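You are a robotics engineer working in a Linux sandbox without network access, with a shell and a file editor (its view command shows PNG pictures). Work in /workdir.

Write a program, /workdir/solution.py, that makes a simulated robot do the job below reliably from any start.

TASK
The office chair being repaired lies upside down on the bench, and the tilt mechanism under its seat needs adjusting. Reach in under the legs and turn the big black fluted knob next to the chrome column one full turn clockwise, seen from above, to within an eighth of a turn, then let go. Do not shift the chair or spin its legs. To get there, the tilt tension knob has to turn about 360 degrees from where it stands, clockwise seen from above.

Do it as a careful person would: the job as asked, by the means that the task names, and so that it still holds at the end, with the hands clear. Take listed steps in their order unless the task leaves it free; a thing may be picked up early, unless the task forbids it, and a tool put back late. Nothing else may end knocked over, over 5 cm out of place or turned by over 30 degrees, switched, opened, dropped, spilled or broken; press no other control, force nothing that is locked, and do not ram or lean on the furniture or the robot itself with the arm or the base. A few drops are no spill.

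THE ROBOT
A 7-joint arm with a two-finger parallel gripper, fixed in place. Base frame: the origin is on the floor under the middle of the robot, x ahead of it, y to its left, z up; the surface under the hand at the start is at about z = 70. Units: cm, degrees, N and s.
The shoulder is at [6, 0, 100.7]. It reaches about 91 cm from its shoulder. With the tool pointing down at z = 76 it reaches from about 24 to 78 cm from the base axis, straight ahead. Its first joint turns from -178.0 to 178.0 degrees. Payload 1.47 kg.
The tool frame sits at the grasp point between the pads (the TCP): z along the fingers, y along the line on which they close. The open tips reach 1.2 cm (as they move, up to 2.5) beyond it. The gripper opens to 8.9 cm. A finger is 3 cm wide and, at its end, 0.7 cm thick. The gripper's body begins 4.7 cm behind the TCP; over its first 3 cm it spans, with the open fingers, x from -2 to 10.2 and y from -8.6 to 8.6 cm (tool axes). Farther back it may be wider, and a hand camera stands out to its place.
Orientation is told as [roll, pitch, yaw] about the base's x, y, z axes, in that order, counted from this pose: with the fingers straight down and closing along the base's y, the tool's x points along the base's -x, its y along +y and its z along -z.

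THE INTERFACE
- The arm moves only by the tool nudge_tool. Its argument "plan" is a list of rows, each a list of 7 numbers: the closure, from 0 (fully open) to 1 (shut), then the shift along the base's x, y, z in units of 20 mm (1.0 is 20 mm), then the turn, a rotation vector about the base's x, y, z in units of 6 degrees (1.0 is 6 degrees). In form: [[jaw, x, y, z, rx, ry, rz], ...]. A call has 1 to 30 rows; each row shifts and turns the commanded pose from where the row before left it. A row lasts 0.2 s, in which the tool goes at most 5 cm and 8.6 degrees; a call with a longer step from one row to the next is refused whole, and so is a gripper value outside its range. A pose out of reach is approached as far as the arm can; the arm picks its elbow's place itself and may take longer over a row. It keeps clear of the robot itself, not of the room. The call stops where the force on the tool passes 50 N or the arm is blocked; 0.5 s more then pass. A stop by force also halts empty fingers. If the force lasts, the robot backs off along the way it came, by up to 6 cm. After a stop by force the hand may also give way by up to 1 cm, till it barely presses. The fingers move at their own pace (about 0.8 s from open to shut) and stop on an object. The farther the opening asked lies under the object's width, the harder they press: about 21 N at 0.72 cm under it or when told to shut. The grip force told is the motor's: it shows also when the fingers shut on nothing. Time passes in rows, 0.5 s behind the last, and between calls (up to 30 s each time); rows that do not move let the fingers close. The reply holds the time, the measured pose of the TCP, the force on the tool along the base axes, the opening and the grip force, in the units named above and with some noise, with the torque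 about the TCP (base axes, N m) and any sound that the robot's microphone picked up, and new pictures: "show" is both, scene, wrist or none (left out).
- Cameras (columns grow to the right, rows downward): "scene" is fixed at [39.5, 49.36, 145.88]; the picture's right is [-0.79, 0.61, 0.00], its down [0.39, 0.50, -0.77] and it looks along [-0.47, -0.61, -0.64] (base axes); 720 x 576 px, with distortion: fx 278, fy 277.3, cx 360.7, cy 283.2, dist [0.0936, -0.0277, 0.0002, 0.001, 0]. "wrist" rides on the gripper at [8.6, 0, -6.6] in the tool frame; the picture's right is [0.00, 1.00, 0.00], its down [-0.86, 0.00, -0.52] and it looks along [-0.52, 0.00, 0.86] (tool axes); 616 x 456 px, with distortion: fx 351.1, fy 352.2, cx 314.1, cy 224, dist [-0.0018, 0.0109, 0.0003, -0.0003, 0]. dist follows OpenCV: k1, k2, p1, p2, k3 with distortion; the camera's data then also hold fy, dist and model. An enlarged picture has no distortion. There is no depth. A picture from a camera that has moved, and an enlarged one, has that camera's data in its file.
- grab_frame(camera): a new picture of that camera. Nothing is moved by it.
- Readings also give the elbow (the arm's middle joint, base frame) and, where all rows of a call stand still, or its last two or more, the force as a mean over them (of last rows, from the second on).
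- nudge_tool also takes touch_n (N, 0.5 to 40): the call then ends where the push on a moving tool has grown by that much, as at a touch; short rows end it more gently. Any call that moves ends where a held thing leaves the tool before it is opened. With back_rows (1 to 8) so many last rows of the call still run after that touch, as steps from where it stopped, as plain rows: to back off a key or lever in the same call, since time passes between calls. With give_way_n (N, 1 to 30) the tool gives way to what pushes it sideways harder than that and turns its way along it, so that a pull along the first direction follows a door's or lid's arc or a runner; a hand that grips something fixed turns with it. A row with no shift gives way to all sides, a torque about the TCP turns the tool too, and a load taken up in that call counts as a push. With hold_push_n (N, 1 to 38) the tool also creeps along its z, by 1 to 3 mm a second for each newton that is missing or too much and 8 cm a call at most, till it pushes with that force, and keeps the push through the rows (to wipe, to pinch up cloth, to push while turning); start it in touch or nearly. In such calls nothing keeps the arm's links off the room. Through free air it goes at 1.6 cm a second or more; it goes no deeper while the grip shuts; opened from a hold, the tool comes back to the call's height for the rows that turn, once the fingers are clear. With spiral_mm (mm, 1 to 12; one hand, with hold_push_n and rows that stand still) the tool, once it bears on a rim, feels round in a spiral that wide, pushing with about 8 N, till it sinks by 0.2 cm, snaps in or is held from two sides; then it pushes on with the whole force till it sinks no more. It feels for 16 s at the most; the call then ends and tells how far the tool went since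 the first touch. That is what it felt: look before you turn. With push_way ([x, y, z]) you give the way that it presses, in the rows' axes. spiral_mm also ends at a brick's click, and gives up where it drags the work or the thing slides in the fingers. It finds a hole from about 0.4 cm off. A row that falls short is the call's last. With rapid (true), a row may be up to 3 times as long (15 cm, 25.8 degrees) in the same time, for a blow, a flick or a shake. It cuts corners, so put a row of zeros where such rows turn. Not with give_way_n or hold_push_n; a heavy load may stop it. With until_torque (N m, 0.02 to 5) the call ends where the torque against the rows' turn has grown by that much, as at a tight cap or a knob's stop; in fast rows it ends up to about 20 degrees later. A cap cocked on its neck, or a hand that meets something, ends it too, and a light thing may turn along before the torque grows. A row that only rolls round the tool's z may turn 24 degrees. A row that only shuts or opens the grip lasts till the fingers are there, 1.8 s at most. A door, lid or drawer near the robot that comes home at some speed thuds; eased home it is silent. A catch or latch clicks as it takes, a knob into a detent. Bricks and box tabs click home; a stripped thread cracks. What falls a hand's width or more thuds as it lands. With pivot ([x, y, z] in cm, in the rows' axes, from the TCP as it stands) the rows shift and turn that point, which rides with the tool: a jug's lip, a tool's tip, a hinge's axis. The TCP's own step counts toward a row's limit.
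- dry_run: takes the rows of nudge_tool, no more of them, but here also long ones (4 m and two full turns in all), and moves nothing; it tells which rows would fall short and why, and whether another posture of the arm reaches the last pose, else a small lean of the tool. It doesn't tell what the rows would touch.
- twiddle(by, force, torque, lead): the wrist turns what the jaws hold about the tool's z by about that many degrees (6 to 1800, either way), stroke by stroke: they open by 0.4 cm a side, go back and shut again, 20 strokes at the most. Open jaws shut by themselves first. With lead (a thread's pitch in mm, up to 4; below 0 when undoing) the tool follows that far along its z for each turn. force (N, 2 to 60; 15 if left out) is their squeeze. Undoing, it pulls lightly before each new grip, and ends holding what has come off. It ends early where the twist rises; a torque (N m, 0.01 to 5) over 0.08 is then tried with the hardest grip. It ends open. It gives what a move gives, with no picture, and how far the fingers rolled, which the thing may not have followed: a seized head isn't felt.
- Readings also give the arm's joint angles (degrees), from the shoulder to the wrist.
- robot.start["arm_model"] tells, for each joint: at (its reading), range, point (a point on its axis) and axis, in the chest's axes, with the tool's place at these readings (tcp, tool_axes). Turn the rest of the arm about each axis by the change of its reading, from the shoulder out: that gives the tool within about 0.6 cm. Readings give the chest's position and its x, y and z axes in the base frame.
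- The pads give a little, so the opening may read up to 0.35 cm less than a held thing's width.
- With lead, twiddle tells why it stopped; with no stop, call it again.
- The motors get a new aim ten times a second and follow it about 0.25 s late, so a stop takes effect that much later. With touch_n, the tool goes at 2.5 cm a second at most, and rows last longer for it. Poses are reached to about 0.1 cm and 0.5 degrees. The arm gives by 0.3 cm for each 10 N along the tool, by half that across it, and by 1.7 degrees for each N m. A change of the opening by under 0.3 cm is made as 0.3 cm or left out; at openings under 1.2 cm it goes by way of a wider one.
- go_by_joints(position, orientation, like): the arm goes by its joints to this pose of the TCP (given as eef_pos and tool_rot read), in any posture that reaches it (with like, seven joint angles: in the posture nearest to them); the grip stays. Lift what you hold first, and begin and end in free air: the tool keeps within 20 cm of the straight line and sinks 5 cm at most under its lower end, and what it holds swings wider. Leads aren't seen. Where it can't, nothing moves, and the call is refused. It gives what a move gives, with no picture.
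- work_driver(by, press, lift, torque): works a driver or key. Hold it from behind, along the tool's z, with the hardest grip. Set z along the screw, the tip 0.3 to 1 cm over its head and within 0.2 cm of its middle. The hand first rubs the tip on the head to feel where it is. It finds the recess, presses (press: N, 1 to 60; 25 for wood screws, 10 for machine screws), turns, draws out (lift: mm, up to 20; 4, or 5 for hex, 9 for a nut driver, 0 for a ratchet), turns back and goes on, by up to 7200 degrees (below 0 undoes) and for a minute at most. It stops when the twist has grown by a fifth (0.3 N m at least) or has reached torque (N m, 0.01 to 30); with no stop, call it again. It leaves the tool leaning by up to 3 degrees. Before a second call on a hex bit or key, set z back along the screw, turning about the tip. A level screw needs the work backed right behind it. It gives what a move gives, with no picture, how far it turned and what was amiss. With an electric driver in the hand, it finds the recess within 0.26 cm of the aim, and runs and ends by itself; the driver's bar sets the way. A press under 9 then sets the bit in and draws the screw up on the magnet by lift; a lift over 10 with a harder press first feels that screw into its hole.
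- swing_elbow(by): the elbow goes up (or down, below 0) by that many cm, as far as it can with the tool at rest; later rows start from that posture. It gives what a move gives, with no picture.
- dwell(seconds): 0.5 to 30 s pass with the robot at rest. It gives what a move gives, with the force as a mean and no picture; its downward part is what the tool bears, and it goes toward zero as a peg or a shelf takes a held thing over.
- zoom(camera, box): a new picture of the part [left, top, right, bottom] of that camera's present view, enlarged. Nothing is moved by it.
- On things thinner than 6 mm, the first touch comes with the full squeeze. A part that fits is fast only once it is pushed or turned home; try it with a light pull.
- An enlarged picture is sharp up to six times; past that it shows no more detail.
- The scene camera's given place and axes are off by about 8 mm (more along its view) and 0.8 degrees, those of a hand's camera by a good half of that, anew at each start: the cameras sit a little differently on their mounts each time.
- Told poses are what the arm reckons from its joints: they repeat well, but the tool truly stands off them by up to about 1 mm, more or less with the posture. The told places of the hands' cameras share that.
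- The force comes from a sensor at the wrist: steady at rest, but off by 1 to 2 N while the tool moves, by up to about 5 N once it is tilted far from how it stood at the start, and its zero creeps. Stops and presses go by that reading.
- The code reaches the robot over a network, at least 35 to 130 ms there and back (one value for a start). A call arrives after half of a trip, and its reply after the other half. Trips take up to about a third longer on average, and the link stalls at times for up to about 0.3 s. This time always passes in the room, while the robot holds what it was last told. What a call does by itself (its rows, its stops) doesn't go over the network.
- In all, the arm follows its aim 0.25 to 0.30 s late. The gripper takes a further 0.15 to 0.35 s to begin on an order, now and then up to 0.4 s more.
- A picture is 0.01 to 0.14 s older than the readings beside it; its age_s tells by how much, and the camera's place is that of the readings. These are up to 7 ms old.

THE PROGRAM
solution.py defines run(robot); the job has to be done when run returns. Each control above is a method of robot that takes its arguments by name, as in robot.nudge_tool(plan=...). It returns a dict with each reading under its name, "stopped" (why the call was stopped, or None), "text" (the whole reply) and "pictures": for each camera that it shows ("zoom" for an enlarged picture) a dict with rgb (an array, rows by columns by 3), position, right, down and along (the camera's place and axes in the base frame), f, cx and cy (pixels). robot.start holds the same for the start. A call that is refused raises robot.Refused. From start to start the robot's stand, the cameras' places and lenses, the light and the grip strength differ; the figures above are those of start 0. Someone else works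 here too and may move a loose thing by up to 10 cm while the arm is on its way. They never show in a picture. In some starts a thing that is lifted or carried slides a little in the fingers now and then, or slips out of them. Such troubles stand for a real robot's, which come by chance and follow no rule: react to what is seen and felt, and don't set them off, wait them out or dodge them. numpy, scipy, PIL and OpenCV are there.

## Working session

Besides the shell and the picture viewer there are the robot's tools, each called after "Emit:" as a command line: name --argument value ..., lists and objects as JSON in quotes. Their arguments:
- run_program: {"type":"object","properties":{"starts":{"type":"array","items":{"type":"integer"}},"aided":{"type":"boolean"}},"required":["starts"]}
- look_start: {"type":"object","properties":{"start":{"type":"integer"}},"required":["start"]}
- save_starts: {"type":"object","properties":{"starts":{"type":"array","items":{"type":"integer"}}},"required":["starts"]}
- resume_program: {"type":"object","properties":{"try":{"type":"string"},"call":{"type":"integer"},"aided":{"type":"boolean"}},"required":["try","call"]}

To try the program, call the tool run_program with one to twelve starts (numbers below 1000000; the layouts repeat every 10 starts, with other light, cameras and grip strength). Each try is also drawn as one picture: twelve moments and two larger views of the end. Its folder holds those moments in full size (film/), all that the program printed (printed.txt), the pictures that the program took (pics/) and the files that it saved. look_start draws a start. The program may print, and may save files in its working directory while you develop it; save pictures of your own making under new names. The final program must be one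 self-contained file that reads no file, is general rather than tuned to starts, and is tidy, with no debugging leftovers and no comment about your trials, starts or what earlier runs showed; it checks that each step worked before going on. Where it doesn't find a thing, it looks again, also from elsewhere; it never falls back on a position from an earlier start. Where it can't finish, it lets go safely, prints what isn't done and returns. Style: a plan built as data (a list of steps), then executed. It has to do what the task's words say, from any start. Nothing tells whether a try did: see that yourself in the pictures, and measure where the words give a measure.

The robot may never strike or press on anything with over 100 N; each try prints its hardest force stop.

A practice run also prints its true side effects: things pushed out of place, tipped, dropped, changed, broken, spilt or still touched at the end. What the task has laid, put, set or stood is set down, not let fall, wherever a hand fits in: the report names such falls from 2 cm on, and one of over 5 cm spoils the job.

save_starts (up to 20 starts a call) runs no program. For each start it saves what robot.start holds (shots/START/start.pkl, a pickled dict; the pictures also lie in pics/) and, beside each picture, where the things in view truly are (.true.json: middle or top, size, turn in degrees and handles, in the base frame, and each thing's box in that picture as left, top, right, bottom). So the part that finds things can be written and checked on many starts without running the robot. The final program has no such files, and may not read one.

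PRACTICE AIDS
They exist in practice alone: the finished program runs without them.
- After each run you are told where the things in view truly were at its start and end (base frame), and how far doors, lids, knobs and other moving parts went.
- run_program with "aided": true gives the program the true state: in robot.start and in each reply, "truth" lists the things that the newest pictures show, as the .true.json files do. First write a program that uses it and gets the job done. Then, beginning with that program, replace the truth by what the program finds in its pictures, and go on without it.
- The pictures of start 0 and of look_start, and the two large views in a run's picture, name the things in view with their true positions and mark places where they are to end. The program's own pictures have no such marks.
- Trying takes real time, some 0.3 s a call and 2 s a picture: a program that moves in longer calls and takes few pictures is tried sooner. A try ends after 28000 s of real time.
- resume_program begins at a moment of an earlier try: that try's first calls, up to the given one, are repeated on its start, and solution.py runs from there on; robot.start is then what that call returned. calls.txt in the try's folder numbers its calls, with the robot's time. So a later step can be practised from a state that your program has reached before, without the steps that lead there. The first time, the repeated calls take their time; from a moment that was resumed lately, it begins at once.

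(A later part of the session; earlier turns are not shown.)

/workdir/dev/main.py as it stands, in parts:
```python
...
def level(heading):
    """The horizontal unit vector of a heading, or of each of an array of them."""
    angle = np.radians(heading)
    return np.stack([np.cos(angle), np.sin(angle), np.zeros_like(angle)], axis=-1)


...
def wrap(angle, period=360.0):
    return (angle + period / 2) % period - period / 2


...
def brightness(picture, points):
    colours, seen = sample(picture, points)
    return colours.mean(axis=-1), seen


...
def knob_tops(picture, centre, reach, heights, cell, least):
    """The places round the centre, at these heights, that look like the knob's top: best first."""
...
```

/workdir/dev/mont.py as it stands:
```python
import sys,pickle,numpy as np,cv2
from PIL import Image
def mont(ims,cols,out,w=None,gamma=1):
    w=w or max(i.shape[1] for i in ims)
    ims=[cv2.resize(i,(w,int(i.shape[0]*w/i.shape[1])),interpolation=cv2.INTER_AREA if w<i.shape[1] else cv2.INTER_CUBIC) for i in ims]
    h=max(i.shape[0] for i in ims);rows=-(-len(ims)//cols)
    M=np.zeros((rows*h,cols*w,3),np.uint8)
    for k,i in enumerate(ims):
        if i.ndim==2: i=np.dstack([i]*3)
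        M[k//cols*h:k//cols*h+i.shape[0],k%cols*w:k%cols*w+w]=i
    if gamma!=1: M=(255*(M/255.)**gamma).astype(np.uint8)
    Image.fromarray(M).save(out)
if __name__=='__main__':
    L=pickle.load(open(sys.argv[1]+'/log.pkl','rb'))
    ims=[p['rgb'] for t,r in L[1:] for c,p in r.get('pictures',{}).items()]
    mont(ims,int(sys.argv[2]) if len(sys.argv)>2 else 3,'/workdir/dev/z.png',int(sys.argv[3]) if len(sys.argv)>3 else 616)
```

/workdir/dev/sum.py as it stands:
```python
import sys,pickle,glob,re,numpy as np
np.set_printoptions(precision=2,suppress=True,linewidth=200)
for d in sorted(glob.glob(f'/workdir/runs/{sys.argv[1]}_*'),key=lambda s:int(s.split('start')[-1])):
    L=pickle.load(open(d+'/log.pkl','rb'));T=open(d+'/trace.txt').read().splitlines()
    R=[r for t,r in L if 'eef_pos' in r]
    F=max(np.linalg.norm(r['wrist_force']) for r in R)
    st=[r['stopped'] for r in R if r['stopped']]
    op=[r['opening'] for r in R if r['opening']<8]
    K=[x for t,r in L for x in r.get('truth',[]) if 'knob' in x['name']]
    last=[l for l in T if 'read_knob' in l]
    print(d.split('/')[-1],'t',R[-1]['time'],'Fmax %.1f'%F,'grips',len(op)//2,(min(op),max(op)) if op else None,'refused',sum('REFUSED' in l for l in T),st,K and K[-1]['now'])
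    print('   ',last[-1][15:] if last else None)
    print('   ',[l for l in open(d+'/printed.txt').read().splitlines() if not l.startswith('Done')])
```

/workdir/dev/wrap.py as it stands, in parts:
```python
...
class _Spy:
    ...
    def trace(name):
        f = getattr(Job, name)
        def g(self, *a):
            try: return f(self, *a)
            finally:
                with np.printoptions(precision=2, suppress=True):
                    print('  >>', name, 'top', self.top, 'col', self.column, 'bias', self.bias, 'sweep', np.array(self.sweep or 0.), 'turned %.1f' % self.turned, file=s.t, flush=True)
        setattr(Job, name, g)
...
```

Emit:
run_program --starts '[2,3,4,5,6,7,8,9,13,14,17,18]' --aided true

```text
start 2: the program ran to its end; ended at 141 s after 80 calls; force stops 0; side effects: none; picture: runs/007_start2/film.png
truly, at the start (base frame, cm): tilt tension knob middle [83.5, -0.3, 86.4], turned to 720.0 degrees (shut 0.0, open 2160.0); castor middle [59.2, -1.0, 122.9], turned -90.0 degrees; third castor wheel middle [59.2, -1.3, 124.5], turned to -0.0 degrees (shut 0.0, open 360.0); five-star base middle [85.8, -8.5, 116.8], turned to -0.0 degrees (shut 0.0, open 360.0); gas lift column middle [85.8, -8.5, 109.0], slid to 6.92 (shut 0.0, open 10.0); castor middle [86.0, 18.1, 122.9], turned -90.0 degrees; fourth castor wheel middle [86.0, 17.8, 124.5], turned to -0.0 degrees (shut 0.0, open 360.0)
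truly, at the end (base frame, cm): tilt tension knob middle [83.5, -0.3, 86.4], turned to 1076.8 degrees (shut 0.0, open 2160.0); castor middle [59.2, -1.0, 122.9], turned -90.0 degrees; third castor wheel middle [59.2, -1.3, 124.5], turned to 0.0 degrees (shut 0.0, open 360.0); near left plate screw middle [75.7, -0.4, 76.7], turned -74.0 degrees; gas lift column middle [85.8, -8.5, 109.0], slid to 6.94 (shut 0.0, open 10.0); gas lift socket middle [85.0, -5.7, 84.9], turned to -0.0 degrees (shut 0.0, open 12.0); lever keeper screw middle [81.6, -11.4, 79.2], turned to 0.0 degrees (shut 0.0, open 1080.0); keeper tab washer middle [81.9, -11.1, 78.9], turned to -0.0 degrees (shut 0.0, open 180.0); five-star base middle [85.8, -8.5, 116.8], turned to -0.0 degrees (shut 0.0, open 360.0); upturned chair seat middle [82.1, -7.1, 73.5], turned -75.0 degrees; tilt mechanism middle [85.7, -8.0, 79.3], turned -75.0 degrees; near right plate screw middle [81.0, -19.7, 76.7], turned -75.0 degrees; tool drawer middle [36.7, -13.6, 59.1], slid to 0.0 (shut 0.0, open 33.0); worn castor middle [69.1, -32.4, 122.9], turned -90.0 degrees
truly, parts that move: tilt tension knob turns from 0 (shut) to 2160 (open) degrees: 720 at the start, 719.9 to 1076.8 on the way, 1076.8 at the end; third castor wheel turns from 0 (shut) to 360 (open) degrees: -0 at the start, -0 to -0 on the way, 0 at the end; five-star base turns from 0 (shut) to 360 (open) degrees: -0 at the start, -0 to -0 on the way, -0 at the end; gas lift column slides from 0 (shut) to 100 (open) mm: 69.2 at the start, 69.2 to 69.4 on the way, 69.4 at the end; fourth castor wheel turns from 0 (shut) to 360 (open) degrees: -0 at the start, -0 to -0 on the way, -0 at the end; gas lift socket turns from 0 (shut) to 12 (open) degrees: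 -0 at the start, -0 to -0 on the way, -0 at the end; lever keeper screw turns from 0 (shut) to 1080 (open) degrees: 0 at the start, 0 to 0 on the way, 0 at the end; keeper tab washer turns from 0 (shut) to 180 (open) degrees: -0 at the start, -0 to -0 on the way, -0 at the end
Done: the knob has turned 357 of 360 degrees clockwise.

start 3: the program ran to its end; ended at 151 s after 84 calls; force stops 0; side effects: none; picture: runs/007_start3/film.png
truly, at the start (base frame, cm): tilt tension knob middle [58.9, -66.3, 86.4], turned to 720.0 degrees (shut 0.0, open 2160.0); castor middle [41.2, -49.6, 122.9], turned -135.0 degrees; third castor wheel middle [41.0, -49.9, 124.5], turned to -0.0 degrees (shut 0.0, open 360.0)
truly, at the end (base frame, cm): tilt tension knob middle [58.9, -66.3, 86.4], turned to 1075.9 degrees (shut 0.0, open 2160.0); castor middle [41.2, -49.6, 122.9], turned -135.0 degrees; third castor wheel middle [41.0, -49.9, 124.5], turned to 0.0 degrees (shut 0.0, open 360.0); near left plate screw middle [53.2, -60.9, 76.7], turned -119.0 degrees
truly, parts that move: tilt tension knob turns from 0 (shut) to 2160 (open) degrees: 720 at the start, 720 to 1075.9 on the way, 1075.9 at the end; third castor wheel turns from 0 (shut) to 360 (open) degrees: -0 at the start, -0 to -0 on the way, 0 at the end; tool drawer slides from 0 (shut) to 330 (open) mm: 0 at the start, 0 to 0 on the way, 0 at the end; gas lift socket turns from 0 (shut) to 12 (open) degrees: -0 at the start, -0 to -0 on the way, -0 at the end; lever keeper screw turns from 0 (shut) to 1080 (open) degrees: 0 at the start, 0 to 0 on the way, 0 at the end; keeper tab washer turns from 0 (shut) to 180 (open) degrees: -0 at the start, -0 to -0 on the way,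 -0 at the end; gas lift column slides from 0 (shut) to 100 (open) mm: 69.2 at the start, 69.2 to 69.4 on the way, 69.4 at the end; five-star base turns from 0 (shut) to 360 (open) degrees: -0 at the start, -0 to -0 on the way, -0 at the end
Done: the knob has turned 356 of 360 degrees clockwise.

start 4: the program ran to its end; ended at 153 s after 88 calls; force stops 0; side effects: none; picture: runs/007_start4/film.png
truly, at the start (base frame, cm): tilt tension knob middle [83.5, 4.7, 86.4], turned to 720.0 degrees (shut 0.0, open 2160.0); castor middle [59.2, 4.0, 122.9], turned -90.0 degrees; third castor wheel middle [59.2, 3.7, 124.5], turned to -0.0 degrees (shut 0.0, open 360.0)
truly, at the end (base frame, cm): tilt tension knob middle [83.5, 4.7, 86.4], turned to 1081.8 degrees (shut 0.0, open 2160.0); castor middle [59.2, 4.0, 122.9], turned -90.0 degrees; third castor wheel middle [59.2, 3.7, 124.5], turned to 0.0 degrees (shut 0.0, open 360.0); near left plate screw middle [75.7, 4.6, 76.7], turned -75.0 degrees; gas lift column middle [85.8, -3.5, 109.0], slid to 6.94 (shut 0.0, open 10.0); gas lift socket middle [85.0, -0.7, 84.9], turned to -0.0 degrees (shut 0.0, open 12.0); lever keeper screw middle [81.6, -6.4, 79.2], turned to 0.0 degrees (shut 0.0, open 1080.0); keeper tab washer middle [81.9, -6.1, 78.9], turned to -0.0 degrees (shut 0.0, open 180.0); five-star base middle [85.8, -3.5, 116.8], turned to -0.0 degrees (shut 0.0, open 360.0); upturned chair seat middle [82.1, -2.1, 73.5], turned -75.0 degrees; tilt mechanism middle [85.7, -3.0, 79.3], turned -75.0 degrees; near right plate screw middle [81.0, -14.7, 76.7], turned -74.0 degrees; worn castor middle [69.1, -27.4, 122.9], turned -90.0 degrees; worn castor wheel middle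 [69.1, -27.7, 124.5], turned to 0.0 degrees (shut 0.0, open 360.0)
truly, parts that move: tilt tension knob turns from 0 (shut) to 2160 (open) degrees: 720 at the start, 720 to 1081.8 on the way, 1081.8 at the end; third castor wheel turns from 0 (shut) to 360 (open) degrees: -0 at the start, -0 to -0 on the way, 0 at the end; gas lift column slides from 0 (shut) to 100 (open) mm: 69.2 at the start, 69.2 to 69.4 on the way, 69.4 at the end; gas lift socket turns from 0 (shut) to 12 (open) degrees: -0 at the start, -0 to -0 on the way, -0 at the end; five-star base turns from 0 (shut) to 360 (open) degrees: -0 at the start, -0 to -0 on the way, -0 at the end; worn castor wheel turns from 0 (shut) to 360 (open) degrees: -0 at the start, -0 to -0 on the way, 0 at the end; lever keeper screw turns from 0 (shut) to 1080 (open) degrees: 0 at the start, 0 to 0 on the way, 0 at the end; keeper tab washer turns from 0 (shut) to 180 (open) degrees: -0 at the start, -0 to -0 on the way, -0 at the end
Done: the knob has turned 361 of 360 degrees clockwise.

start 5: the program ran to its end; ended at 144 s after 79 calls; force stops 0; side effects: none; picture: runs/007_start5/film.png
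truly, at the start (base frame, cm): tilt tension knob middle [83.5, -0.3, 86.4], turned to 720.0 degrees (shut 0.0, open 2160.0); castor middle [59.2, -1.0, 122.9], turned -90.0 degrees; third castor wheel middle [59.2, -1.3, 124.5], turned to -0.0 degrees (shut 0.0, open 360.0); worn castor middle [69.1, -32.4, 122.9], turned -90.0 degrees; worn castor wheel middle [69.1, -32.7, 124.5], turned to -0.0 degrees (shut 0.0, open 360.0); gas lift column middle [85.8, -8.5, 109.0], slid to 6.92 (shut 0.0, open 10.0); five-star base middle [85.8, -8.5, 116.8], turned to -0.0 degrees (shut 0.0, open 360.0)
truly, at the end (base frame, cm): tilt tension knob middle [83.5, -0.3, 86.4], turned to 1075.2 degrees (shut 0.0, open 2160.0); castor middle [59.2, -1.0, 122.9], turned -90.0 degrees; third castor wheel middle [59.2, -1.3, 124.5], turned to -0.0 degrees (shut 0.0, open 360.0); near left plate screw middle [75.7, -0.4, 76.7], turned -75.0 degrees; gas lift socket middle [85.0, -5.7, 84.9], turned to -0.0 degrees (shut 0.0, open 12.0); gas lift column middle [85.8, -8.5, 109.0], slid to 6.94 (shut 0.0, open 10.0); lever keeper screw middle [81.6, -11.4, 79.2], turned to 0.0 degrees (shut 0.0, open 1080.0); keeper tab washer middle [81.9, -11.1, 78.9], turned to -0.0 degrees (shut 0.0, open 180.0); five-star base middle [85.8, -8.5, 116.8], turned to -0.0 degrees (shut 0.0, open 360.0); upturned chair seat middle [82.0, -7.1, 73.5], turned -75.0 degrees; tilt mechanism middle [85.7, -8.0, 79.3], turned -75.0 degrees; near right plate screw middle [81.0, -19.7, 76.7], turned -75.0 degrees; worn castor middle [69.1, -32.4, 122.9], turned -90.0 degrees
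truly, parts that move: tilt tension knob turns from 0 (shut) to 2160 (open) degrees: 720 at the start, 719.9 to 1075.2 on the way, 1075.2 at the end; third castor wheel turns from 0 (shut) to 360 (open) degrees: -0 at the start, -0 to -0 on the way, -0 at the end; worn castor wheel turns from 0 (shut) to 360 (open) degrees: -0 at the start, -0 to -0 on the way, -0 at the end; gas lift column slides from 0 (shut) to 100 (open) mm: 69.2 at the start, 69.2 to 69.4 on the way, 69.4 at the end; five-star base turns from 0 (shut) to 360 (open) degrees: -0 at the start, -0 to -0 on the way, -0 at the end; lever keeper screw turns from 0 (shut) to 1080 (open) degrees: 0 at the start, 0 to 0 on the way, 0 at the end; keeper tab washer turns from 0 (shut) to 180 (open) degrees: -0 at the start, -0 to -0 on the way, -0 at the end; gas lift socket turns from 0 (shut) to 12 (open) degrees: -0 at the start, -0 to -0 on the way, -0 at the end
Done: the knob has turned 356 of 360 degrees clockwise.

start 6: the program ran to its end; ended at 266 s after 130 calls; force stops 0; side effects: none; picture: runs/007_start6/film.png
truly, at the start (base frame, cm): tilt tension knob middle [58.9, -66.3, 86.4], turned to 720.0 degrees (shut 0.0, open 2160.0); third castor wheel middle [41.0, -49.9, 124.5], turned to -0.0 degrees (shut 0.0, open 360.0); castor middle [41.2, -49.6, 122.9], turned -135.0 degrees
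truly, at the end (base frame, cm): tilt tension knob middle [58.9, -66.3, 86.4], turned to 760.4 degrees (shut 0.0, open 2160.0); castor middle [41.2, -49.6, 122.9], turned -135.0 degrees; third castor wheel middle [41.0, -49.9, 124.5], turned to -0.0 degrees (shut 0.0, open 360.0); near left plate screw middle [53.2, -60.9, 76.7], turned -120.0 degrees; tool drawer middle [16.3, -42.6, 59.1], slid to 0.0 (shut 0.0, open 33.0)
truly, parts that move: tilt tension knob turns from 0 (shut) to 2160 (open) degrees: 720 at the start, 720 to 760.4 on the way, 760.4 at the end; third castor wheel turns from 0 (shut) to 360 (open) degrees: -0 at the start, -0 to -0 on the way, -0 at the end; tool drawer slides from 0 (shut) to 330 (open) mm: 0 at the start, 0 to 0 on the way, 0 at the end; gas lift socket turns from 0 (shut) to 12 (open) degrees: -0 at the start, -0 to -0 on the way, -0 at the end; lever keeper screw turns from 0 (shut) to 1080 (open) degrees: 0 at the start, 0 to 0 on the way, 0 at the end; keeper tab washer turns from 0 (shut) to 180 (open) degrees: -0 at the start, -0 to -0 on the way, -0 at the end; gas lift column slides from 0 (shut) to 100 (open) mm: 69.2 at the start, 69.2 to 69.4 on the way, 69.4 at the end; five-star base turns from 0 (shut) to 360 (open) degrees: -0 at the start, -0 to -0 on the way, 0 at the end
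Could not turn the knob: the knob's flutes cannot be made out.
Could not turn the knob: the knob's flutes cannot be made out.
Could not turn the knob: the knob's flutes cannot be made out.
Could not turn the knob: the knob's flutes cannot be made out.
Not done: the knob has turned 40 of 360 degrees clockwise.

start 7: the program ran to its end; ended at 166 s after 88 calls; force stops 0; side effects: none; picture: runs/007_start7/film.png
truly, at the start (base frame, cm): tilt tension knob middle [83.5, 4.7, 86.4], turned to 720.0 degrees (shut 0.0, open 2160.0); castor middle [59.2, 4.0, 122.9], turned -90.0 degrees; third castor wheel middle [59.2, 3.7, 124.5], turned to -0.0 degrees (shut 0.0, open 360.0)
truly, at the end (base frame, cm): tilt tension knob middle [83.5, 4.7, 86.4], turned to 1079.5 degrees (shut 0.0, open 2160.0); castor middle [59.2, 4.0, 122.9], turned -90.0 degrees; third castor wheel middle [59.2, 3.7, 124.5], turned to -0.0 degrees (shut 0.0, open 360.0); near left plate screw middle [75.7, 4.6, 76.7], turned -74.0 degrees; gas lift column middle [85.8, -3.5, 109.0], slid to 6.94 (shut 0.0, open 10.0); gas lift socket middle [85.0, -0.7, 84.9], turned to -0.0 degrees (shut 0.0, open 12.0); lever keeper screw middle [81.6, -6.4, 79.2], turned to 0.0 degrees (shut 0.0, open 1080.0); keeper tab washer middle [81.9, -6.1, 78.9], turned to -0.0 degrees (shut 0.0, open 180.0); five-star base middle [85.8, -3.5, 116.8], turned to -0.1 degrees (shut 0.0, open 360.0); upturned chair seat middle [82.0, -2.1, 73.5], turned -74.0 degrees; tilt mechanism middle [85.7, -3.0, 79.3], turned -74.0 degrees; near right plate screw middle [81.0, -14.7, 76.7], turned -74.0 degrees; worn castor middle [69.1, -27.4, 122.9], turned -90.0 degrees; tool drawer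 middle [36.7, -8.6, 59.1], slid to 0.0 (shut 0.0, open 33.0); worn castor wheel middle [69.1, -27.7, 124.5], turned to -0.0 degrees (shut 0.0, open 360.0)
truly, parts that move: tilt tension knob turns from 0 (shut) to 2160 (open) degrees: 720 at the start, 720 to 1079.5 on the way, 1079.5 at the end; third castor wheel turns from 0 (shut) to 360 (open) degrees: -0 at the start, -0 to -0 on the way, -0 at the end; gas lift column slides from 0 (shut) to 100 (open) mm: 69.2 at the start, 69.2 to 69.4 on the way, 69.4 at the end; gas lift socket turns from 0 (shut) to 12 (open) degrees: -0 at the start, -0 to -0 on the way, -0 at the end; five-star base turns from 0 (shut) to 360 (open) degrees: -0 at the start, -0.1 to -0 on the way, -0.1 at the end; worn castor wheel turns from 0 (shut) to 360 (open) degrees: -0 at the start, -0 to -0 on the way, -0 at the end; tool drawer slides from 0 (shut) to 330 (open) mm: 0 at the start, 0 to 0 on the way, 0 at the end; lever keeper screw turns from 0 (shut) to 1080 (open) degrees: 0 at the start, 0 to 0 on the way, 0 at the end
Done: the knob has turned 360 of 360 degrees clockwise.

start 8: the program ran to its end; ended at 155 s after 87 calls; force stops 0; side effects: none; picture: runs/007_start8/film.png
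truly, at the start (base frame, cm): tilt tension knob middle [83.5, -0.3, 86.4], turned to 720.0 degrees (shut 0.0, open 2160.0); castor middle [59.2, -1.0, 122.9], turned -90.0 degrees; third castor wheel middle [59.2, -1.3, 124.5], turned to -0.0 degrees (shut 0.0, open 360.0)
truly, at the end (base frame, cm): tilt tension knob middle [83.5, -0.3, 86.4], turned to 1081.3 degrees (shut 0.0, open 2160.0); castor middle [59.2, -1.0, 122.9], turned -90.0 degrees; third castor wheel middle [59.2, -1.3, 124.5], turned to -0.0 degrees (shut 0.0, open 360.0); near left plate screw middle [75.7, -0.4, 76.7], turned -74.0 degrees; gas lift column middle [85.8, -8.5, 109.0], slid to 6.94 (shut 0.0, open 10.0); gas lift socket middle [85.0, -5.7, 84.9], turned to -0.0 degrees (shut 0.0, open 12.0); lever keeper screw middle [81.6, -11.4, 79.2], turned to 0.0 degrees (shut 0.0, open 1080.0); keeper tab washer middle [81.9, -11.1, 78.9], turned to -0.0 degrees (shut 0.0, open 180.0); five-star base middle [85.8, -8.5, 116.8], turned to -0.0 degrees (shut 0.0, open 360.0); upturned chair seat middle [82.0, -7.1, 73.5], turned -75.0 degrees; tilt mechanism middle [85.7, -8.0, 79.3], turned -75.0 degrees; near right plate screw middle [81.0, -19.7, 76.7], turned -75.0 degrees; tool drawer middle [36.7, -13.6, 59.1], slid to 0.0 (shut 0.0, open 33.0); worn castor middle [69.1, -32.4, 122.9], turned -90.0 degrees
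truly, parts that move: tilt tension knob turns from 0 (shut) to 2160 (open) degrees: 720 at the start, 719.8 to 1081.3 on the way, 1081.3 at the end; third castor wheel turns from 0 (shut) to 360 (open) degrees: -0 at the start, -0 to -0 on the way, -0 at the end; gas lift column slides from 0 (shut) to 100 (open) mm: 69.2 at the start, 69.2 to 69.4 on the way, 69.4 at the end; lever keeper screw turns from 0 (shut) to 1080 (open) degrees: 0 at the start, 0 to 0 on the way, 0 at the end; gas lift socket turns from 0 (shut) to 12 (open) degrees: -0 at the start, -0 to -0 on the way, -0 at the end; keeper tab washer turns from 0 (shut) to 180 (open) degrees: -0 at the start, -0 to -0 on the way, -0 at the end; five-star base turns from 0 (shut) to 360 (open) degrees: -0 at the start, -0 to -0 on the way, -0 at the end; worn castor wheel turns from 0 (shut) to 360 (open) degrees: -0 at the start, -0 to -0 on the way, -0 at the end
Done: the knob has turned 361 of 360 degrees clockwise.

start 9: the program ran to its end; ended at 148 s after 83 calls; force stops 0; side effects: none; picture: runs/007_start9/film.png
truly, at the start (base frame, cm): tilt tension knob middle [83.5, 4.7, 86.4], turned to 720.0 degrees (shut 0.0, open 2160.0); worn castor middle [69.1, -27.4, 122.9], turned -90.0 degrees; worn castor wheel middle [69.1, -27.7, 124.5], turned to -0.0 degrees (shut 0.0, open 360.0); third castor wheel middle [59.2, 3.7, 124.5], turned to -0.0 degrees (shut 0.0, open 360.0); castor middle [59.2, 4.0, 122.9], turned -90.0 degrees
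truly, at the end (base frame, cm): tilt tension knob middle [83.5, 4.7, 86.4], turned to 1073.9 degrees (shut 0.0, open 2160.0); castor middle [59.2, 4.0, 122.9], turned -90.0 degrees; third castor wheel middle [59.2, 3.7, 124.5], turned to -0.0 degrees (shut 0.0, open 360.0); near left plate screw middle [75.7, 4.6, 76.7], turned -75.0 degrees; gas lift column middle [85.8, -3.5, 109.0], slid to 6.94 (shut 0.0, open 10.0); gas lift socket middle [85.0, -0.7, 84.9], turned to -0.0 degrees (shut 0.0, open 12.0); lever keeper screw middle [81.6, -6.4, 79.2], turned to 0.0 degrees (shut 0.0, open 1080.0); keeper tab washer middle [81.9, -6.1, 78.9], turned to -0.0 degrees (shut 0.0, open 180.0); five-star base middle [85.8, -3.5, 116.8], turned to -0.0 degrees (shut 0.0, open 360.0); upturned chair seat middle [82.1, -2.1, 73.5], turned -75.0 degrees; tilt mechanism middle [85.7, -3.0, 79.3], turned -75.0 degrees; near right plate screw middle [81.0, -14.7, 76.7], turned -75.0 degrees; worn castor middle [69.1, -27.4, 122.9], turned -90.0 degrees; tool drawer middle [36.7, -8.6, 59.1], slid to 0.0 (shut 0.0, open 33.0); worn castor wheel middle [69.1, -27.7, 124.5], turned to -0.0 degrees (shut 0.0, open 360.0)
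truly, parts that move: tilt tension knob turns from 0 (shut) to 2160 (open) degrees: 720 at the start, 719.8 to 1073.9 on the way, 1073.9 at the end; worn castor wheel turns from 0 (shut) to 360 (open) degrees: -0 at the start, -0 to -0 on the way, -0 at the end; third castor wheel turns from 0 (shut) to 360 (open) degrees: -0 at the start, -0 to -0 on the way, -0 at the end; tool drawer slides from 0 (shut) to 330 (open) mm: 0 at the start, 0 to 0 on the way, 0 at the end; lever keeper screw turns from 0 (shut) to 1080 (open) degrees: 0 at the start, 0 to 0 on the way, 0 at the end; keeper tab washer turns from 0 (shut) to 180 (open) degrees: -0 at the start, -0 to -0 on the way, -0 at the end; gas lift column slides from 0 (shut) to 100 (open) mm: 69.2 at the start, 69.2 to 69.4 on the way, 69.4 at the end; gas lift socket turns from 0 (shut) to 12 (open) degrees: -0 at the start, -0 to -0 on the way, -0 at the end
Done: the knob has turned 354 of 360 degrees clockwise.

start 13: the program ran to its end; ended at 148 s after 80 calls; force stops 0; side effects: none; picture: runs/007_start13/film.png
truly, at the start (base frame, cm): tilt tension knob middle [58.9, -66.3, 86.4], turned to 720.0 degrees (shut 0.0, open 2160.0); castor middle [41.2, -49.6, 122.9], turned -135.0 degrees; third castor wheel middle [41.0, -49.9, 124.5], turned to -0.0 degrees (shut 0.0, open 360.0); worn castor middle [26.0, -78.8, 122.9], turned -135.0 degrees; worn castor wheel middle [25.8, -79.1, 124.5], turned to -0.0 degrees (shut 0.0, open 360.0)
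truly, at the end (base frame, cm): tilt tension knob middle [58.9, -66.3, 86.4], turned to 1077.6 degrees (shut 0.0, open 2160.0); castor middle [41.2, -49.6, 122.9], turned -135.0 degrees; third castor wheel middle [41.0, -49.9, 124.5], turned to 0.0 degrees (shut 0.0, open 360.0); near left plate screw middle [53.2, -60.9, 76.7], turned -119.0 degrees; tool drawer middle [16.3, -42.6, 59.1], slid to 0.0 (shut 0.0, open 33.0)
truly, parts that move: tilt tension knob turns from 0 (shut) to 2160 (open) degrees: 720 at the start, 720 to 1077.6 on the way, 1077.6 at the end; third castor wheel turns from 0 (shut) to 360 (open) degrees: -0 at the start, -0 to -0 on the way, 0 at the end; worn castor wheel turns from 0 (shut) to 360 (open) degrees: -0 at the start, -0 to -0 on the way, -0 at the end; tool drawer slides from 0 (shut) to 330 (open) mm: 0 at the start, 0 to 0 on the way, 0 at the end; lever keeper screw turns from 0 (shut) to 1080 (open) degrees: 0 at the start, 0 to 0 on the way, 0 at the end; keeper tab washer turns from 0 (shut) to 180 (open) degrees: -0 at the start, -0 to -0 on the way, -0 at the end; gas lift socket turns from 0 (shut) to 12 (open) degrees: -0 at the start, -0 to -0 on the way, -0 at the end; gas lift column slides from 0 (shut) to 100 (open) mm: 69.2 at the start, 69.2 to 69.4 on the way, 69.4 at the end
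Done: the knob has turned 358 of 360 degrees clockwise.

start 14: the program ran to its end; ended at 151 s after 84 calls; force stops 0; side effects: none; picture: runs/007_start14/film.png
truly, at the start (base frame, cm): tilt tension knob middle [83.5, 4.7, 86.4], turned to 720.0 degrees (shut 0.0, open 2160.0); castor middle [59.2, 4.0, 122.9], turned -90.0 degrees; third castor wheel middle [59.2, 3.7, 124.5], turned to -0.0 degrees (shut 0.0, open 360.0)
truly, at the end (base frame, cm): tilt tension knob middle [83.5, 4.7, 86.4], turned to 1074.1 degrees (shut 0.0, open 2160.0); castor middle [59.2, 4.0, 122.9], turned -90.0 degrees; third castor wheel middle [59.2, 3.7, 124.5], turned to -0.0 degrees (shut 0.0, open 360.0); near left plate screw middle [75.7, 4.6, 76.7], turned -75.0 degrees; gas lift column middle [85.8, -3.5, 109.0], slid to 6.94 (shut 0.0, open 10.0); gas lift socket middle [85.0, -0.7, 84.9], turned to -0.0 degrees (shut 0.0, open 12.0); lever keeper screw middle [81.6, -6.4, 79.2], turned to 0.0 degrees (shut 0.0, open 1080.0); keeper tab washer middle [81.9, -6.1, 78.9], turned to -0.0 degrees (shut 0.0, open 180.0); five-star base middle [85.8, -3.5, 116.8], turned to -0.0 degrees (shut 0.0, open 360.0); upturned chair seat middle [82.1, -2.1, 73.5], turned -75.0 degrees; tilt mechanism middle [85.7, -3.0, 79.3], turned -75.0 degrees; near right plate screw middle [81.0, -14.7, 76.7], turned -74.0 degrees; worn castor middle [69.1, -27.4, 122.9], turned -90.0 degrees; tool drawer middle [36.7, -8.6, 59.1], slid to 0.0 (shut 0.0, open 33.0); worn castor wheel middle [69.1, -27.7, 124.5], turned to 0.0 degrees (shut 0.0, open 360.0)
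truly, parts that move: tilt tension knob turns from 0 (shut) to 2160 (open) degrees: 720 at the start, 719.9 to 1074.1 on the way, 1074.1 at the end; third castor wheel turns from 0 (shut) to 360 (open) degrees: -0 at the start, -0 to -0 on the way, -0 at the end; gas lift column slides from 0 (shut) to 100 (open) mm: 69.2 at the start, 69.2 to 69.4 on the way, 69.4 at the end; gas lift socket turns from 0 (shut) to 12 (open) degrees: -0 at the start, -0 to -0 on the way, -0 at the end; five-star base turns from 0 (shut) to 360 (open) degrees: -0 at the start, -0 to -0 on the way, -0 at the end; worn castor wheel turns from 0 (shut) to 360 (open) degrees: -0 at the start, -0 to -0 on the way, 0 at the end; tool drawer slides from 0 (shut) to 330 (open) mm: 0 at the start, 0 to 0 on the way, 0 at the end; lever keeper screw turns from 0 (shut) to 1080 (open) degrees: 0 at the start, 0 to 0 on the way, 0 at the end
Done: the knob has turned 354 of 360 degrees clockwise.

start 17: the program ran to its end; ended at 157 s after 88 calls; force stops 0; side effects: none; picture: runs/007_start17/film.png
truly, at the start (base frame, cm): tilt tension knob middle [83.5, 4.7, 86.4], turned to 720.0 degrees (shut 0.0, open 2160.0); castor middle [59.2, 4.0, 122.9], turned -90.0 degrees; third castor wheel middle [59.2, 3.7, 124.5], turned to -0.0 degrees (shut 0.0, open 360.0)
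truly, at the end (base frame, cm): tilt tension knob middle [83.5, 4.7, 86.4], turned to 1079.7 degrees (shut 0.0, open 2160.0); castor middle [59.2, 4.0, 122.9], turned -90.0 degrees; third castor wheel middle [59.2, 3.7, 124.5], turned to -0.0 degrees (shut 0.0, open 360.0); near left plate screw middle [75.7, 4.6, 76.7], turned -74.0 degrees; gas lift column middle [85.8, -3.5, 109.0], slid to 6.94 (shut 0.0, open 10.0); gas lift socket middle [85.0, -0.7, 84.9], turned to -0.0 degrees (shut 0.0, open 12.0); lever keeper screw middle [81.6, -6.4, 79.2], turned to 0.0 degrees (shut 0.0, open 1080.0); keeper tab washer middle [81.9, -6.1, 78.9], turned to -0.0 degrees (shut 0.0, open 180.0); five-star base middle [85.8, -3.5, 116.8], turned to -0.0 degrees (shut 0.0, open 360.0); upturned chair seat middle [82.1, -2.1, 73.5], turned -74.0 degrees; tilt mechanism middle [85.7, -3.0, 79.3], turned -74.0 degrees; near right plate screw middle [81.0, -14.7, 76.7], turned -74.0 degrees; tool drawer middle [36.7, -8.6, 59.1], slid to 0.0 (shut 0.0, open 33.0)
truly, parts that move: tilt tension knob turns from 0 (shut) to 2160 (open) degrees: 720 at the start, 719.9 to 1079.7 on the way, 1079.7 at the end; third castor wheel turns from 0 (shut) to 360 (open) degrees: -0 at the start, -0 to -0 on the way, -0 at the end; gas lift socket turns from 0 (shut) to 12 (open) degrees: -0 at the start, -0 to -0 on the way, -0 at the end; gas lift column slides from 0 (shut) to 100 (open) mm: 69.2 at the start, 69.2 to 69.4 on the way, 69.4 at the end; five-star base turns from 0 (shut) to 360 (open) degrees: -0 at the start, -0 to -0 on the way, -0 at the end; tool drawer slides from 0 (shut) to 330 (open) mm: 0 at the start, 0 to 0 on the way, 0 at the end; lever keeper screw turns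 from 0 (shut) to 1080 (open) degrees: 0 at the start, 0 to 0 on the way, 0 at the end; keeper tab washer turns from 0 (shut) to 180 (open) degrees: -0 at the start, -0 to -0 on the way, -0 at the end
Done: the knob has turned 360 of 360 degrees clockwise.

start 18: the program ran to its end; ended at 155 s after 86 calls; force stops 0; side effects: none; picture: runs/007_start18/film.png
truly, at the start (base frame, cm): tilt tension knob middle [83.5, -0.3, 86.4], turned to 720.0 degrees (shut 0.0, open 2160.0); castor middle [59.2, -1.0, 122.9], turned -90.0 degrees; third castor wheel middle [59.2, -1.3, 124.5], turned to -0.0 degrees (shut 0.0, open 360.0); worn castor middle [69.1, -32.4, 122.9], turned -90.0 degrees; worn castor wheel middle [69.1, -32.7, 124.5], turned to -0.0 degrees (shut 0.0, open 360.0); gas lift column middle [85.8, -8.5, 109.0], slid to 6.92 (shut 0.0, open 10.0); five-star base middle [85.8, -8.5, 116.8], turned to -0.0 degrees (shut 0.0, open 360.0)
truly, at the end (base frame, cm): tilt tension knob middle [83.5, -0.3, 86.4], turned to 1079.4 degrees (shut 0.0, open 2160.0); castor middle [59.2, -1.0, 122.9], turned -90.0 degrees; third castor wheel middle [59.2, -1.3, 124.5], turned to -0.0 degrees (shut 0.0, open 360.0); near left plate screw middle [75.7, -0.4, 76.7], turned -74.0 degrees; gas lift socket middle [85.0, -5.7, 84.9], turned to -0.0 degrees (shut 0.0, open 12.0); gas lift column middle [85.8, -8.5, 109.0], slid to 6.94 (shut 0.0, open 10.0); lever keeper screw middle [81.6, -11.4, 79.2], turned to 0.0 degrees (shut 0.0, open 1080.0); keeper tab washer middle [81.9, -11.1, 78.9], turned to -0.0 degrees (shut 0.0, open 180.0); five-star base middle [85.8, -8.5, 116.8], turned to -0.0 degrees (shut 0.0, open 360.0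); upturned chair seat middle [82.0, -7.1, 73.5], turned -75.0 degrees; tilt mechanism middle [85.7, -8.0, 79.3], turned -75.0 degrees; near right plate screw middle [81.0, -19.7, 76.7], turned -74.0 degrees; tool drawer middle [36.7, -13.6, 59.1], slid to 0.0 (shut 0.0, open 33.0); worn castor middle [69.1, -32.4, 122.9], turned -90.0 degrees
truly, parts that move: tilt tension knob turns from 0 (shut) to 2160 (open) degrees: 720 at the start, 719.8 to 1079.4 on the way, 1079.4 at the end; third castor wheel turns from 0 (shut) to 360 (open) degrees: -0 at the start, -0 to -0 on the way, -0 at the end; worn castor wheel turns from 0 (shut) to 360 (open) degrees: -0 at the start, -0 to -0 on the way, -0 at the end; gas lift column slides from 0 (shut) to 100 (open) mm: 69.2 at the start, 69.2 to 69.4 on the way, 69.4 at the end; five-star base turns from 0 (shut) to 360 (open) degrees: -0 at the start, -0 to -0 on the way, -0 at the end; tool drawer slides from 0 (shut) to 330 (open) mm: 0 at the start, 0 to 0 on the way, 0 at the end; lever keeper screw turns from 0 (shut) to 1080 (open) degrees: 0 at the start, 0 to 0 on the way, 0 at the end; keeper tab washer turns from 0 (shut) to 180 (open) degrees: -0 at the start, -0 to -0 on the way, -0 at the end
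Done: the knob has turned 360 of 360 degrees clockwise.
```

```bash
cd /workdir; python3 dev/sum.py 007; cd dev; cat > t15.py <<'E'
import sys,pickle,glob,re
from main import *
from mont import mont
np.set_printoptions(precision=2,suppress=True,linewidth=200)
def tops(d):
    """pictures from above with the estimated top and the true angle"""
    L=pickle.load(open(d+'/log.pkl','rb'))
    z=float(re.findall(r'read_knob top \[ *\S+ +\S+ +([\d.]+)',open(d+'/trace.txt').read())[0])
    out=[]
    for t,r in L[1:]:
        if 'wrist' not in r.get('pictures',{}):continue
        p=r['pictures']['wrist'];k=[x for x in r['truth'] if 'knob' in x['name']]
        if not k: continue
        K=np.array(k[0]['centre']);K[2]=z
        if np.linalg.norm((p['position']-K)[:2])<2: out.append((p,knob_tops(p,K,1.5,[z],.05,.6)[0],k[0]['now']))
    return out
if __name__=='__main__':
    D={d.split('/')[-1]:tops(d) for d in sorted(glob.glob('../runs/00[67]_*'))}
    pickle.dump(D,open('tops.pkl','wb'))
    mont([v[3][0]['rgb'] for v in D.values()]+[D['007_start6'][4][0]['rgb']],4,'z.png',460)
    print(list(D))
E
python3 t15.py
```

```text
007_start2 t 140.7 Fmax 4.6 grips 9 (6.03, 6.21) refused 0 [] 1076.8
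    top [83.54 -0.35 90.26] col [85.8  -8.79 90.26] bias [-0.11 -0.18  0.  ] sweep [  6.31 -33.69] turned 356.9
    []
007_start3 t 151.2 Fmax 5.5 grips 9 (6.0, 6.21) refused 0 [] 1075.9
    top [ 59.06 -66.47  89.38] col [ 54.91 -73.2   89.38] bias [-0.25  0.15  0.  ] sweep [-40.26 -80.26] turned 355.8
    []
007_start4 t 153.0 Fmax 5.8 grips 10 (6.0, 6.2) refused 0 [] 1081.8
    top [83.58  4.8  89.09] col [87.07 -3.12 89.09] bias [0.36 0.06 0.  ] sweep [ 11.32 -28.68] turned 361.1
    []
007_start5 t 143.7 Fmax 5.9 grips 9 (6.01, 6.2) refused 0 [] 1075.2
    top [83.55 -0.21 88.88] col [88.04 -8.9  88.88] bias [ 0.39 -0.42  0.  ] sweep [ 16.57 -23.43] turned 355.5
    []
007_start6 t 265.7 Fmax 6.2 grips 1 (6.05, 6.05) refused 0 [] 760.4
    top [ 58.93 -66.33  90.06] col [ 54.19 -72.04  90.06] bias [-0.63  0.19  0.  ] sweep [-46.87 -86.87] turned 0.0
    ["Could not turn the knob: the knob's flutes cannot be made out.", "Could not turn the knob: the knob's flutes cannot be made out.", "Could not turn the knob: the knob's flutes cannot be made out.", "Could not turn the knob: the knob's flutes cannot be made out.", 'Not done: the knob has turned 40 of 360 degrees clockwise.']
007_start7 t 165.7 Fmax 5.2 grips 10 (5.98, 6.19) refused 0 [] 1079.5
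    top [83.54  4.78 90.04] col [86.37 -3.48 90.04] bias [ 0.48 -0.11  0.  ] sweep [  6.31 -33.69] turned 359.5
    []
007_start8 t 155.1 Fmax 8.7 grips 10 (5.98, 6.19) refused 0 [] 1081.3
    top [83.53 -0.36 89.05] col [85.89 -8.26 89.05] bias [0.06 0.39 0.  ] sweep [  6.31 -33.69] turned 361.0
    []
007_start9 t 148.4 Fmax 4.4 grips 9 (5.99, 6.22) refused 0 [] 1073.9
    top [83.44  4.72 89.58] col [85.57 -3.04 89.58] bias [-0.17  0.41  0.  ] sweep [  6.31 -33.69] turned 354.1
    []
007_start13 t 148.1 Fmax 8.8 grips 9 (6.03, 6.2) refused 0 [] 1077.6
    top [ 58.82 -66.43  89.37] col [ 54.82 -74.23  89.37] bias [ 0.5 -0.3  0. ] sweep [-39.58 -79.58] turned 357.8
    []
007_start14 t 151.2 Fmax 6.5 grips 9 (5.98, 6.19) refused 0 [] 1074.1
    top [83.73  4.61 89.38] col [85.99 -3.57 89.38] bias [0.12 0.11 0.  ] sweep [  5.02 -34.98] turned 354.4
    []
007_start17 t 156.6 Fmax 6.0 grips 10 (5.99, 6.19) refused 0 [] 1079.7
    top [83.48  4.78 89.51] col [85.62 -3.45 89.51] bias [-0.07 -0.02  0.  ] sweep [  5.02 -34.98] turned 359.6
    []
007_start18 t 155.2 Fmax 5.7 grips 10 (6.0, 6.2) refused 0 [] 1079.4
    top [83.53 -0.23 90.34] col [86.42 -8.48 90.34] bias [0.38 0.31 0.  ] sweep [  7.2 -32.8] turned 359.9
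    []
['006_start0', '006_start1', '006_start2', '007_start13', '007_start14', '007_start17', '007_start18', '007_start2', '007_start3', '007_start4', '007_start5', '007_start6', '007_start7', '007_start8', '007_start9']
```

View /workdir/dev/z.png

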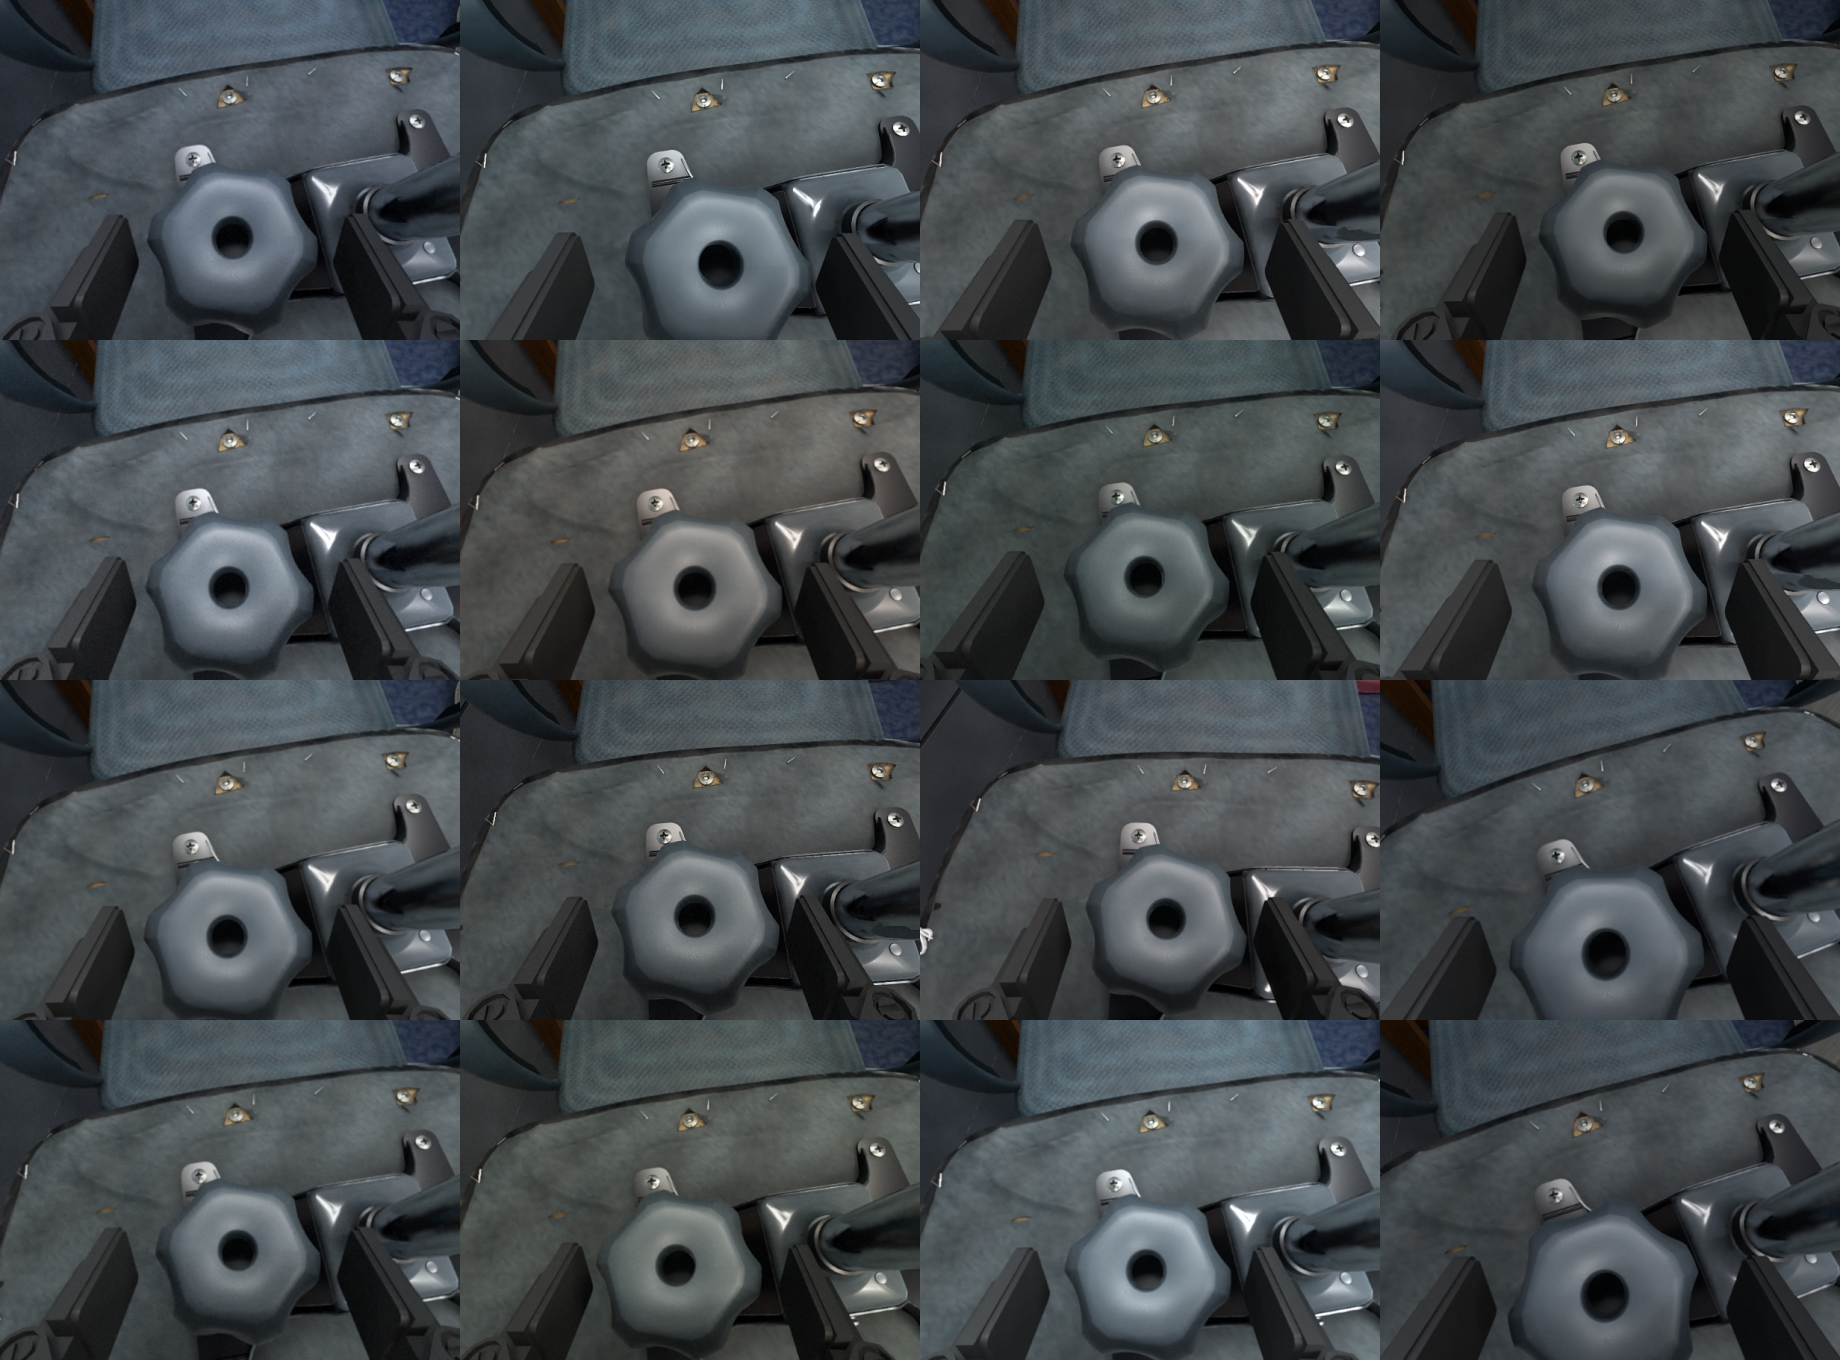

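```bash
cd /workdir/dev; cat > t16.py <<'E'
import pickle
from main import *
np.set_printoptions(precision=2,suppress=True,linewidth=200)
D=pickle.load(open('tops.pkl','rb'))
def harm(picture,top,radii):
    headings = np.arange(0.0, 360, 2)
    view, seen = brightness(picture, top + radii[:, None, None] * level(headings))
    out=[]
    for v,s in zip(view,seen):
        a=np.radians(headings[s]);waves=[w(n*a) for n in (6,1,2) for w in (np.cos,np.sin)]
        f=np.linalg.lstsq(np.column_stack(waves+[np.ones_like(a)]),np.log(v[s]+5),rcond=None)[0]
        out.append(f[0]-1j*f[1])
    return np.array(out),seen.mean(1),np.array([v[s].mean() for v,s in zip(view,seen)])
radii=np.arange(1.4,3.01,.2)
print(radii)
for k,v in D.items():
    p,top,now=v[4]
    h,fr,m=harm(p,top,radii)
    print(k,p['f'],'amp',abs(h),'seen',fr[[2,4,6]],'ph',wrap(np.degrees(np.angle(h))/6-now-(18 if top[1]<-30 else 33),60).round())
E
python3 t16.py
```

```text
[1.4 1.6 1.8 2.  2.2 2.4 2.6 2.8 3. ]
006_start0 351.1 amp [0.   0.   0.02 0.1  0.18 0.16 0.14 0.16 0.19] seen [1. 1. 1.] ph [ 3. 22. -2. -0.  0.  7. 15. 15. 10.]
006_start1 351.1 amp [0.01 0.01 0.01 0.02 0.16 0.18 0.2  0.1  0.16] seen [1.   0.85 0.77] ph [ 3. 13. 15.  2.  0.  1. -3.  1.  1.]
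006_start2 351.1 amp [0.01 0.01 0.01 0.07 0.18 0.19 0.08 0.17 0.2 ] seen [1.   1.   0.95] ph [ 7. 13. 10. -0.  1.  0. 11.  7.  5.]
007_start13 351.1 amp [0.   0.   0.02 0.11 0.18 0.2  0.16 0.2  0.08] seen [1. 1. 1.] ph [-11.  22.   1.  -0.  -0.   6.  14.  12.  10.]
007_start14 351.1 amp [0.01 0.01 0.02 0.15 0.12 0.16 0.09 0.19 0.24] seen [1.   1.   0.91] ph [12. 15.  3.  1.  2.  2. 27.  6.  1.]
007_start17 351.1 amp [0.   0.   0.01 0.09 0.19 0.18 0.07 0.18 0.2 ] seen [1.  1.  0.9] ph [18. 26. -5. -1.  1.  1.  8.  8.  7.]
007_start18 351.1 amp [0.   0.01 0.01 0.15 0.11 0.19 0.11 0.24 0.19] seen [1. 1. 1.] ph [11. 19. -4.  0.  3.  7. 16. 16. 10.]
007_start2 351.1 amp [0.01 0.01 0.01 0.09 0.16 0.18 0.09 0.16 0.22] seen [1.   1.   0.87] ph [ 6.  8.  7. -0.  0. -1.  3.  5.  5.]
007_start3 351.1 amp [0.01 0.01 0.02 0.16 0.11 0.22 0.11 0.14 0.17] seen [1.   0.91 0.79] ph [15. 17.  0. -0.  1. -3. -6.  1. -3.]
007_start4 351.1 amp [0.01 0.01 0.01 0.12 0.14 0.2  0.15 0.17 0.17] seen [1. 1. 1.] ph [-23. -22.  -8.  -2.   1.   7.  12.  11.  -4.]
007_start5 351.1 amp [0.   0.01 0.06 0.2  0.25 0.19 0.2  0.02 0.22] seen [1. 1. 1.] ph [ 22. -25.  -2.  -0.   1.  11.   9. -26. -16.]
007_start6 351.1 amp [0.01 0.01 0.02 0.02 0.07 0.2  0.28 0.31 0.11] seen [0.88 0.77 0.73] ph [ 4. 15. 20. 26.  0. -0. -2. -6. -6.]
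007_start7 351.1 amp [0.01 0.01 0.03 0.16 0.21 0.22 0.22 0.23 0.11] seen [1. 1. 1.] ph [ 8. 11.  2.  0.  1.  6. 14. 13.  8.]
007_start8 351.1 amp [0.   0.01 0.05 0.17 0.21 0.16 0.05 0.01 0.07] seen [1.   1.   0.93] ph [-16. -13.  -3.  -0.   2.   4. -21.  21.  17.]
007_start9 351.1 amp [0.   0.   0.04 0.2  0.04 0.18 0.1  0.07 0.08] seen [1.   1.   0.86] ph [-3.  8. -1. -0. 23. -1. -4.  1. 10.]
```

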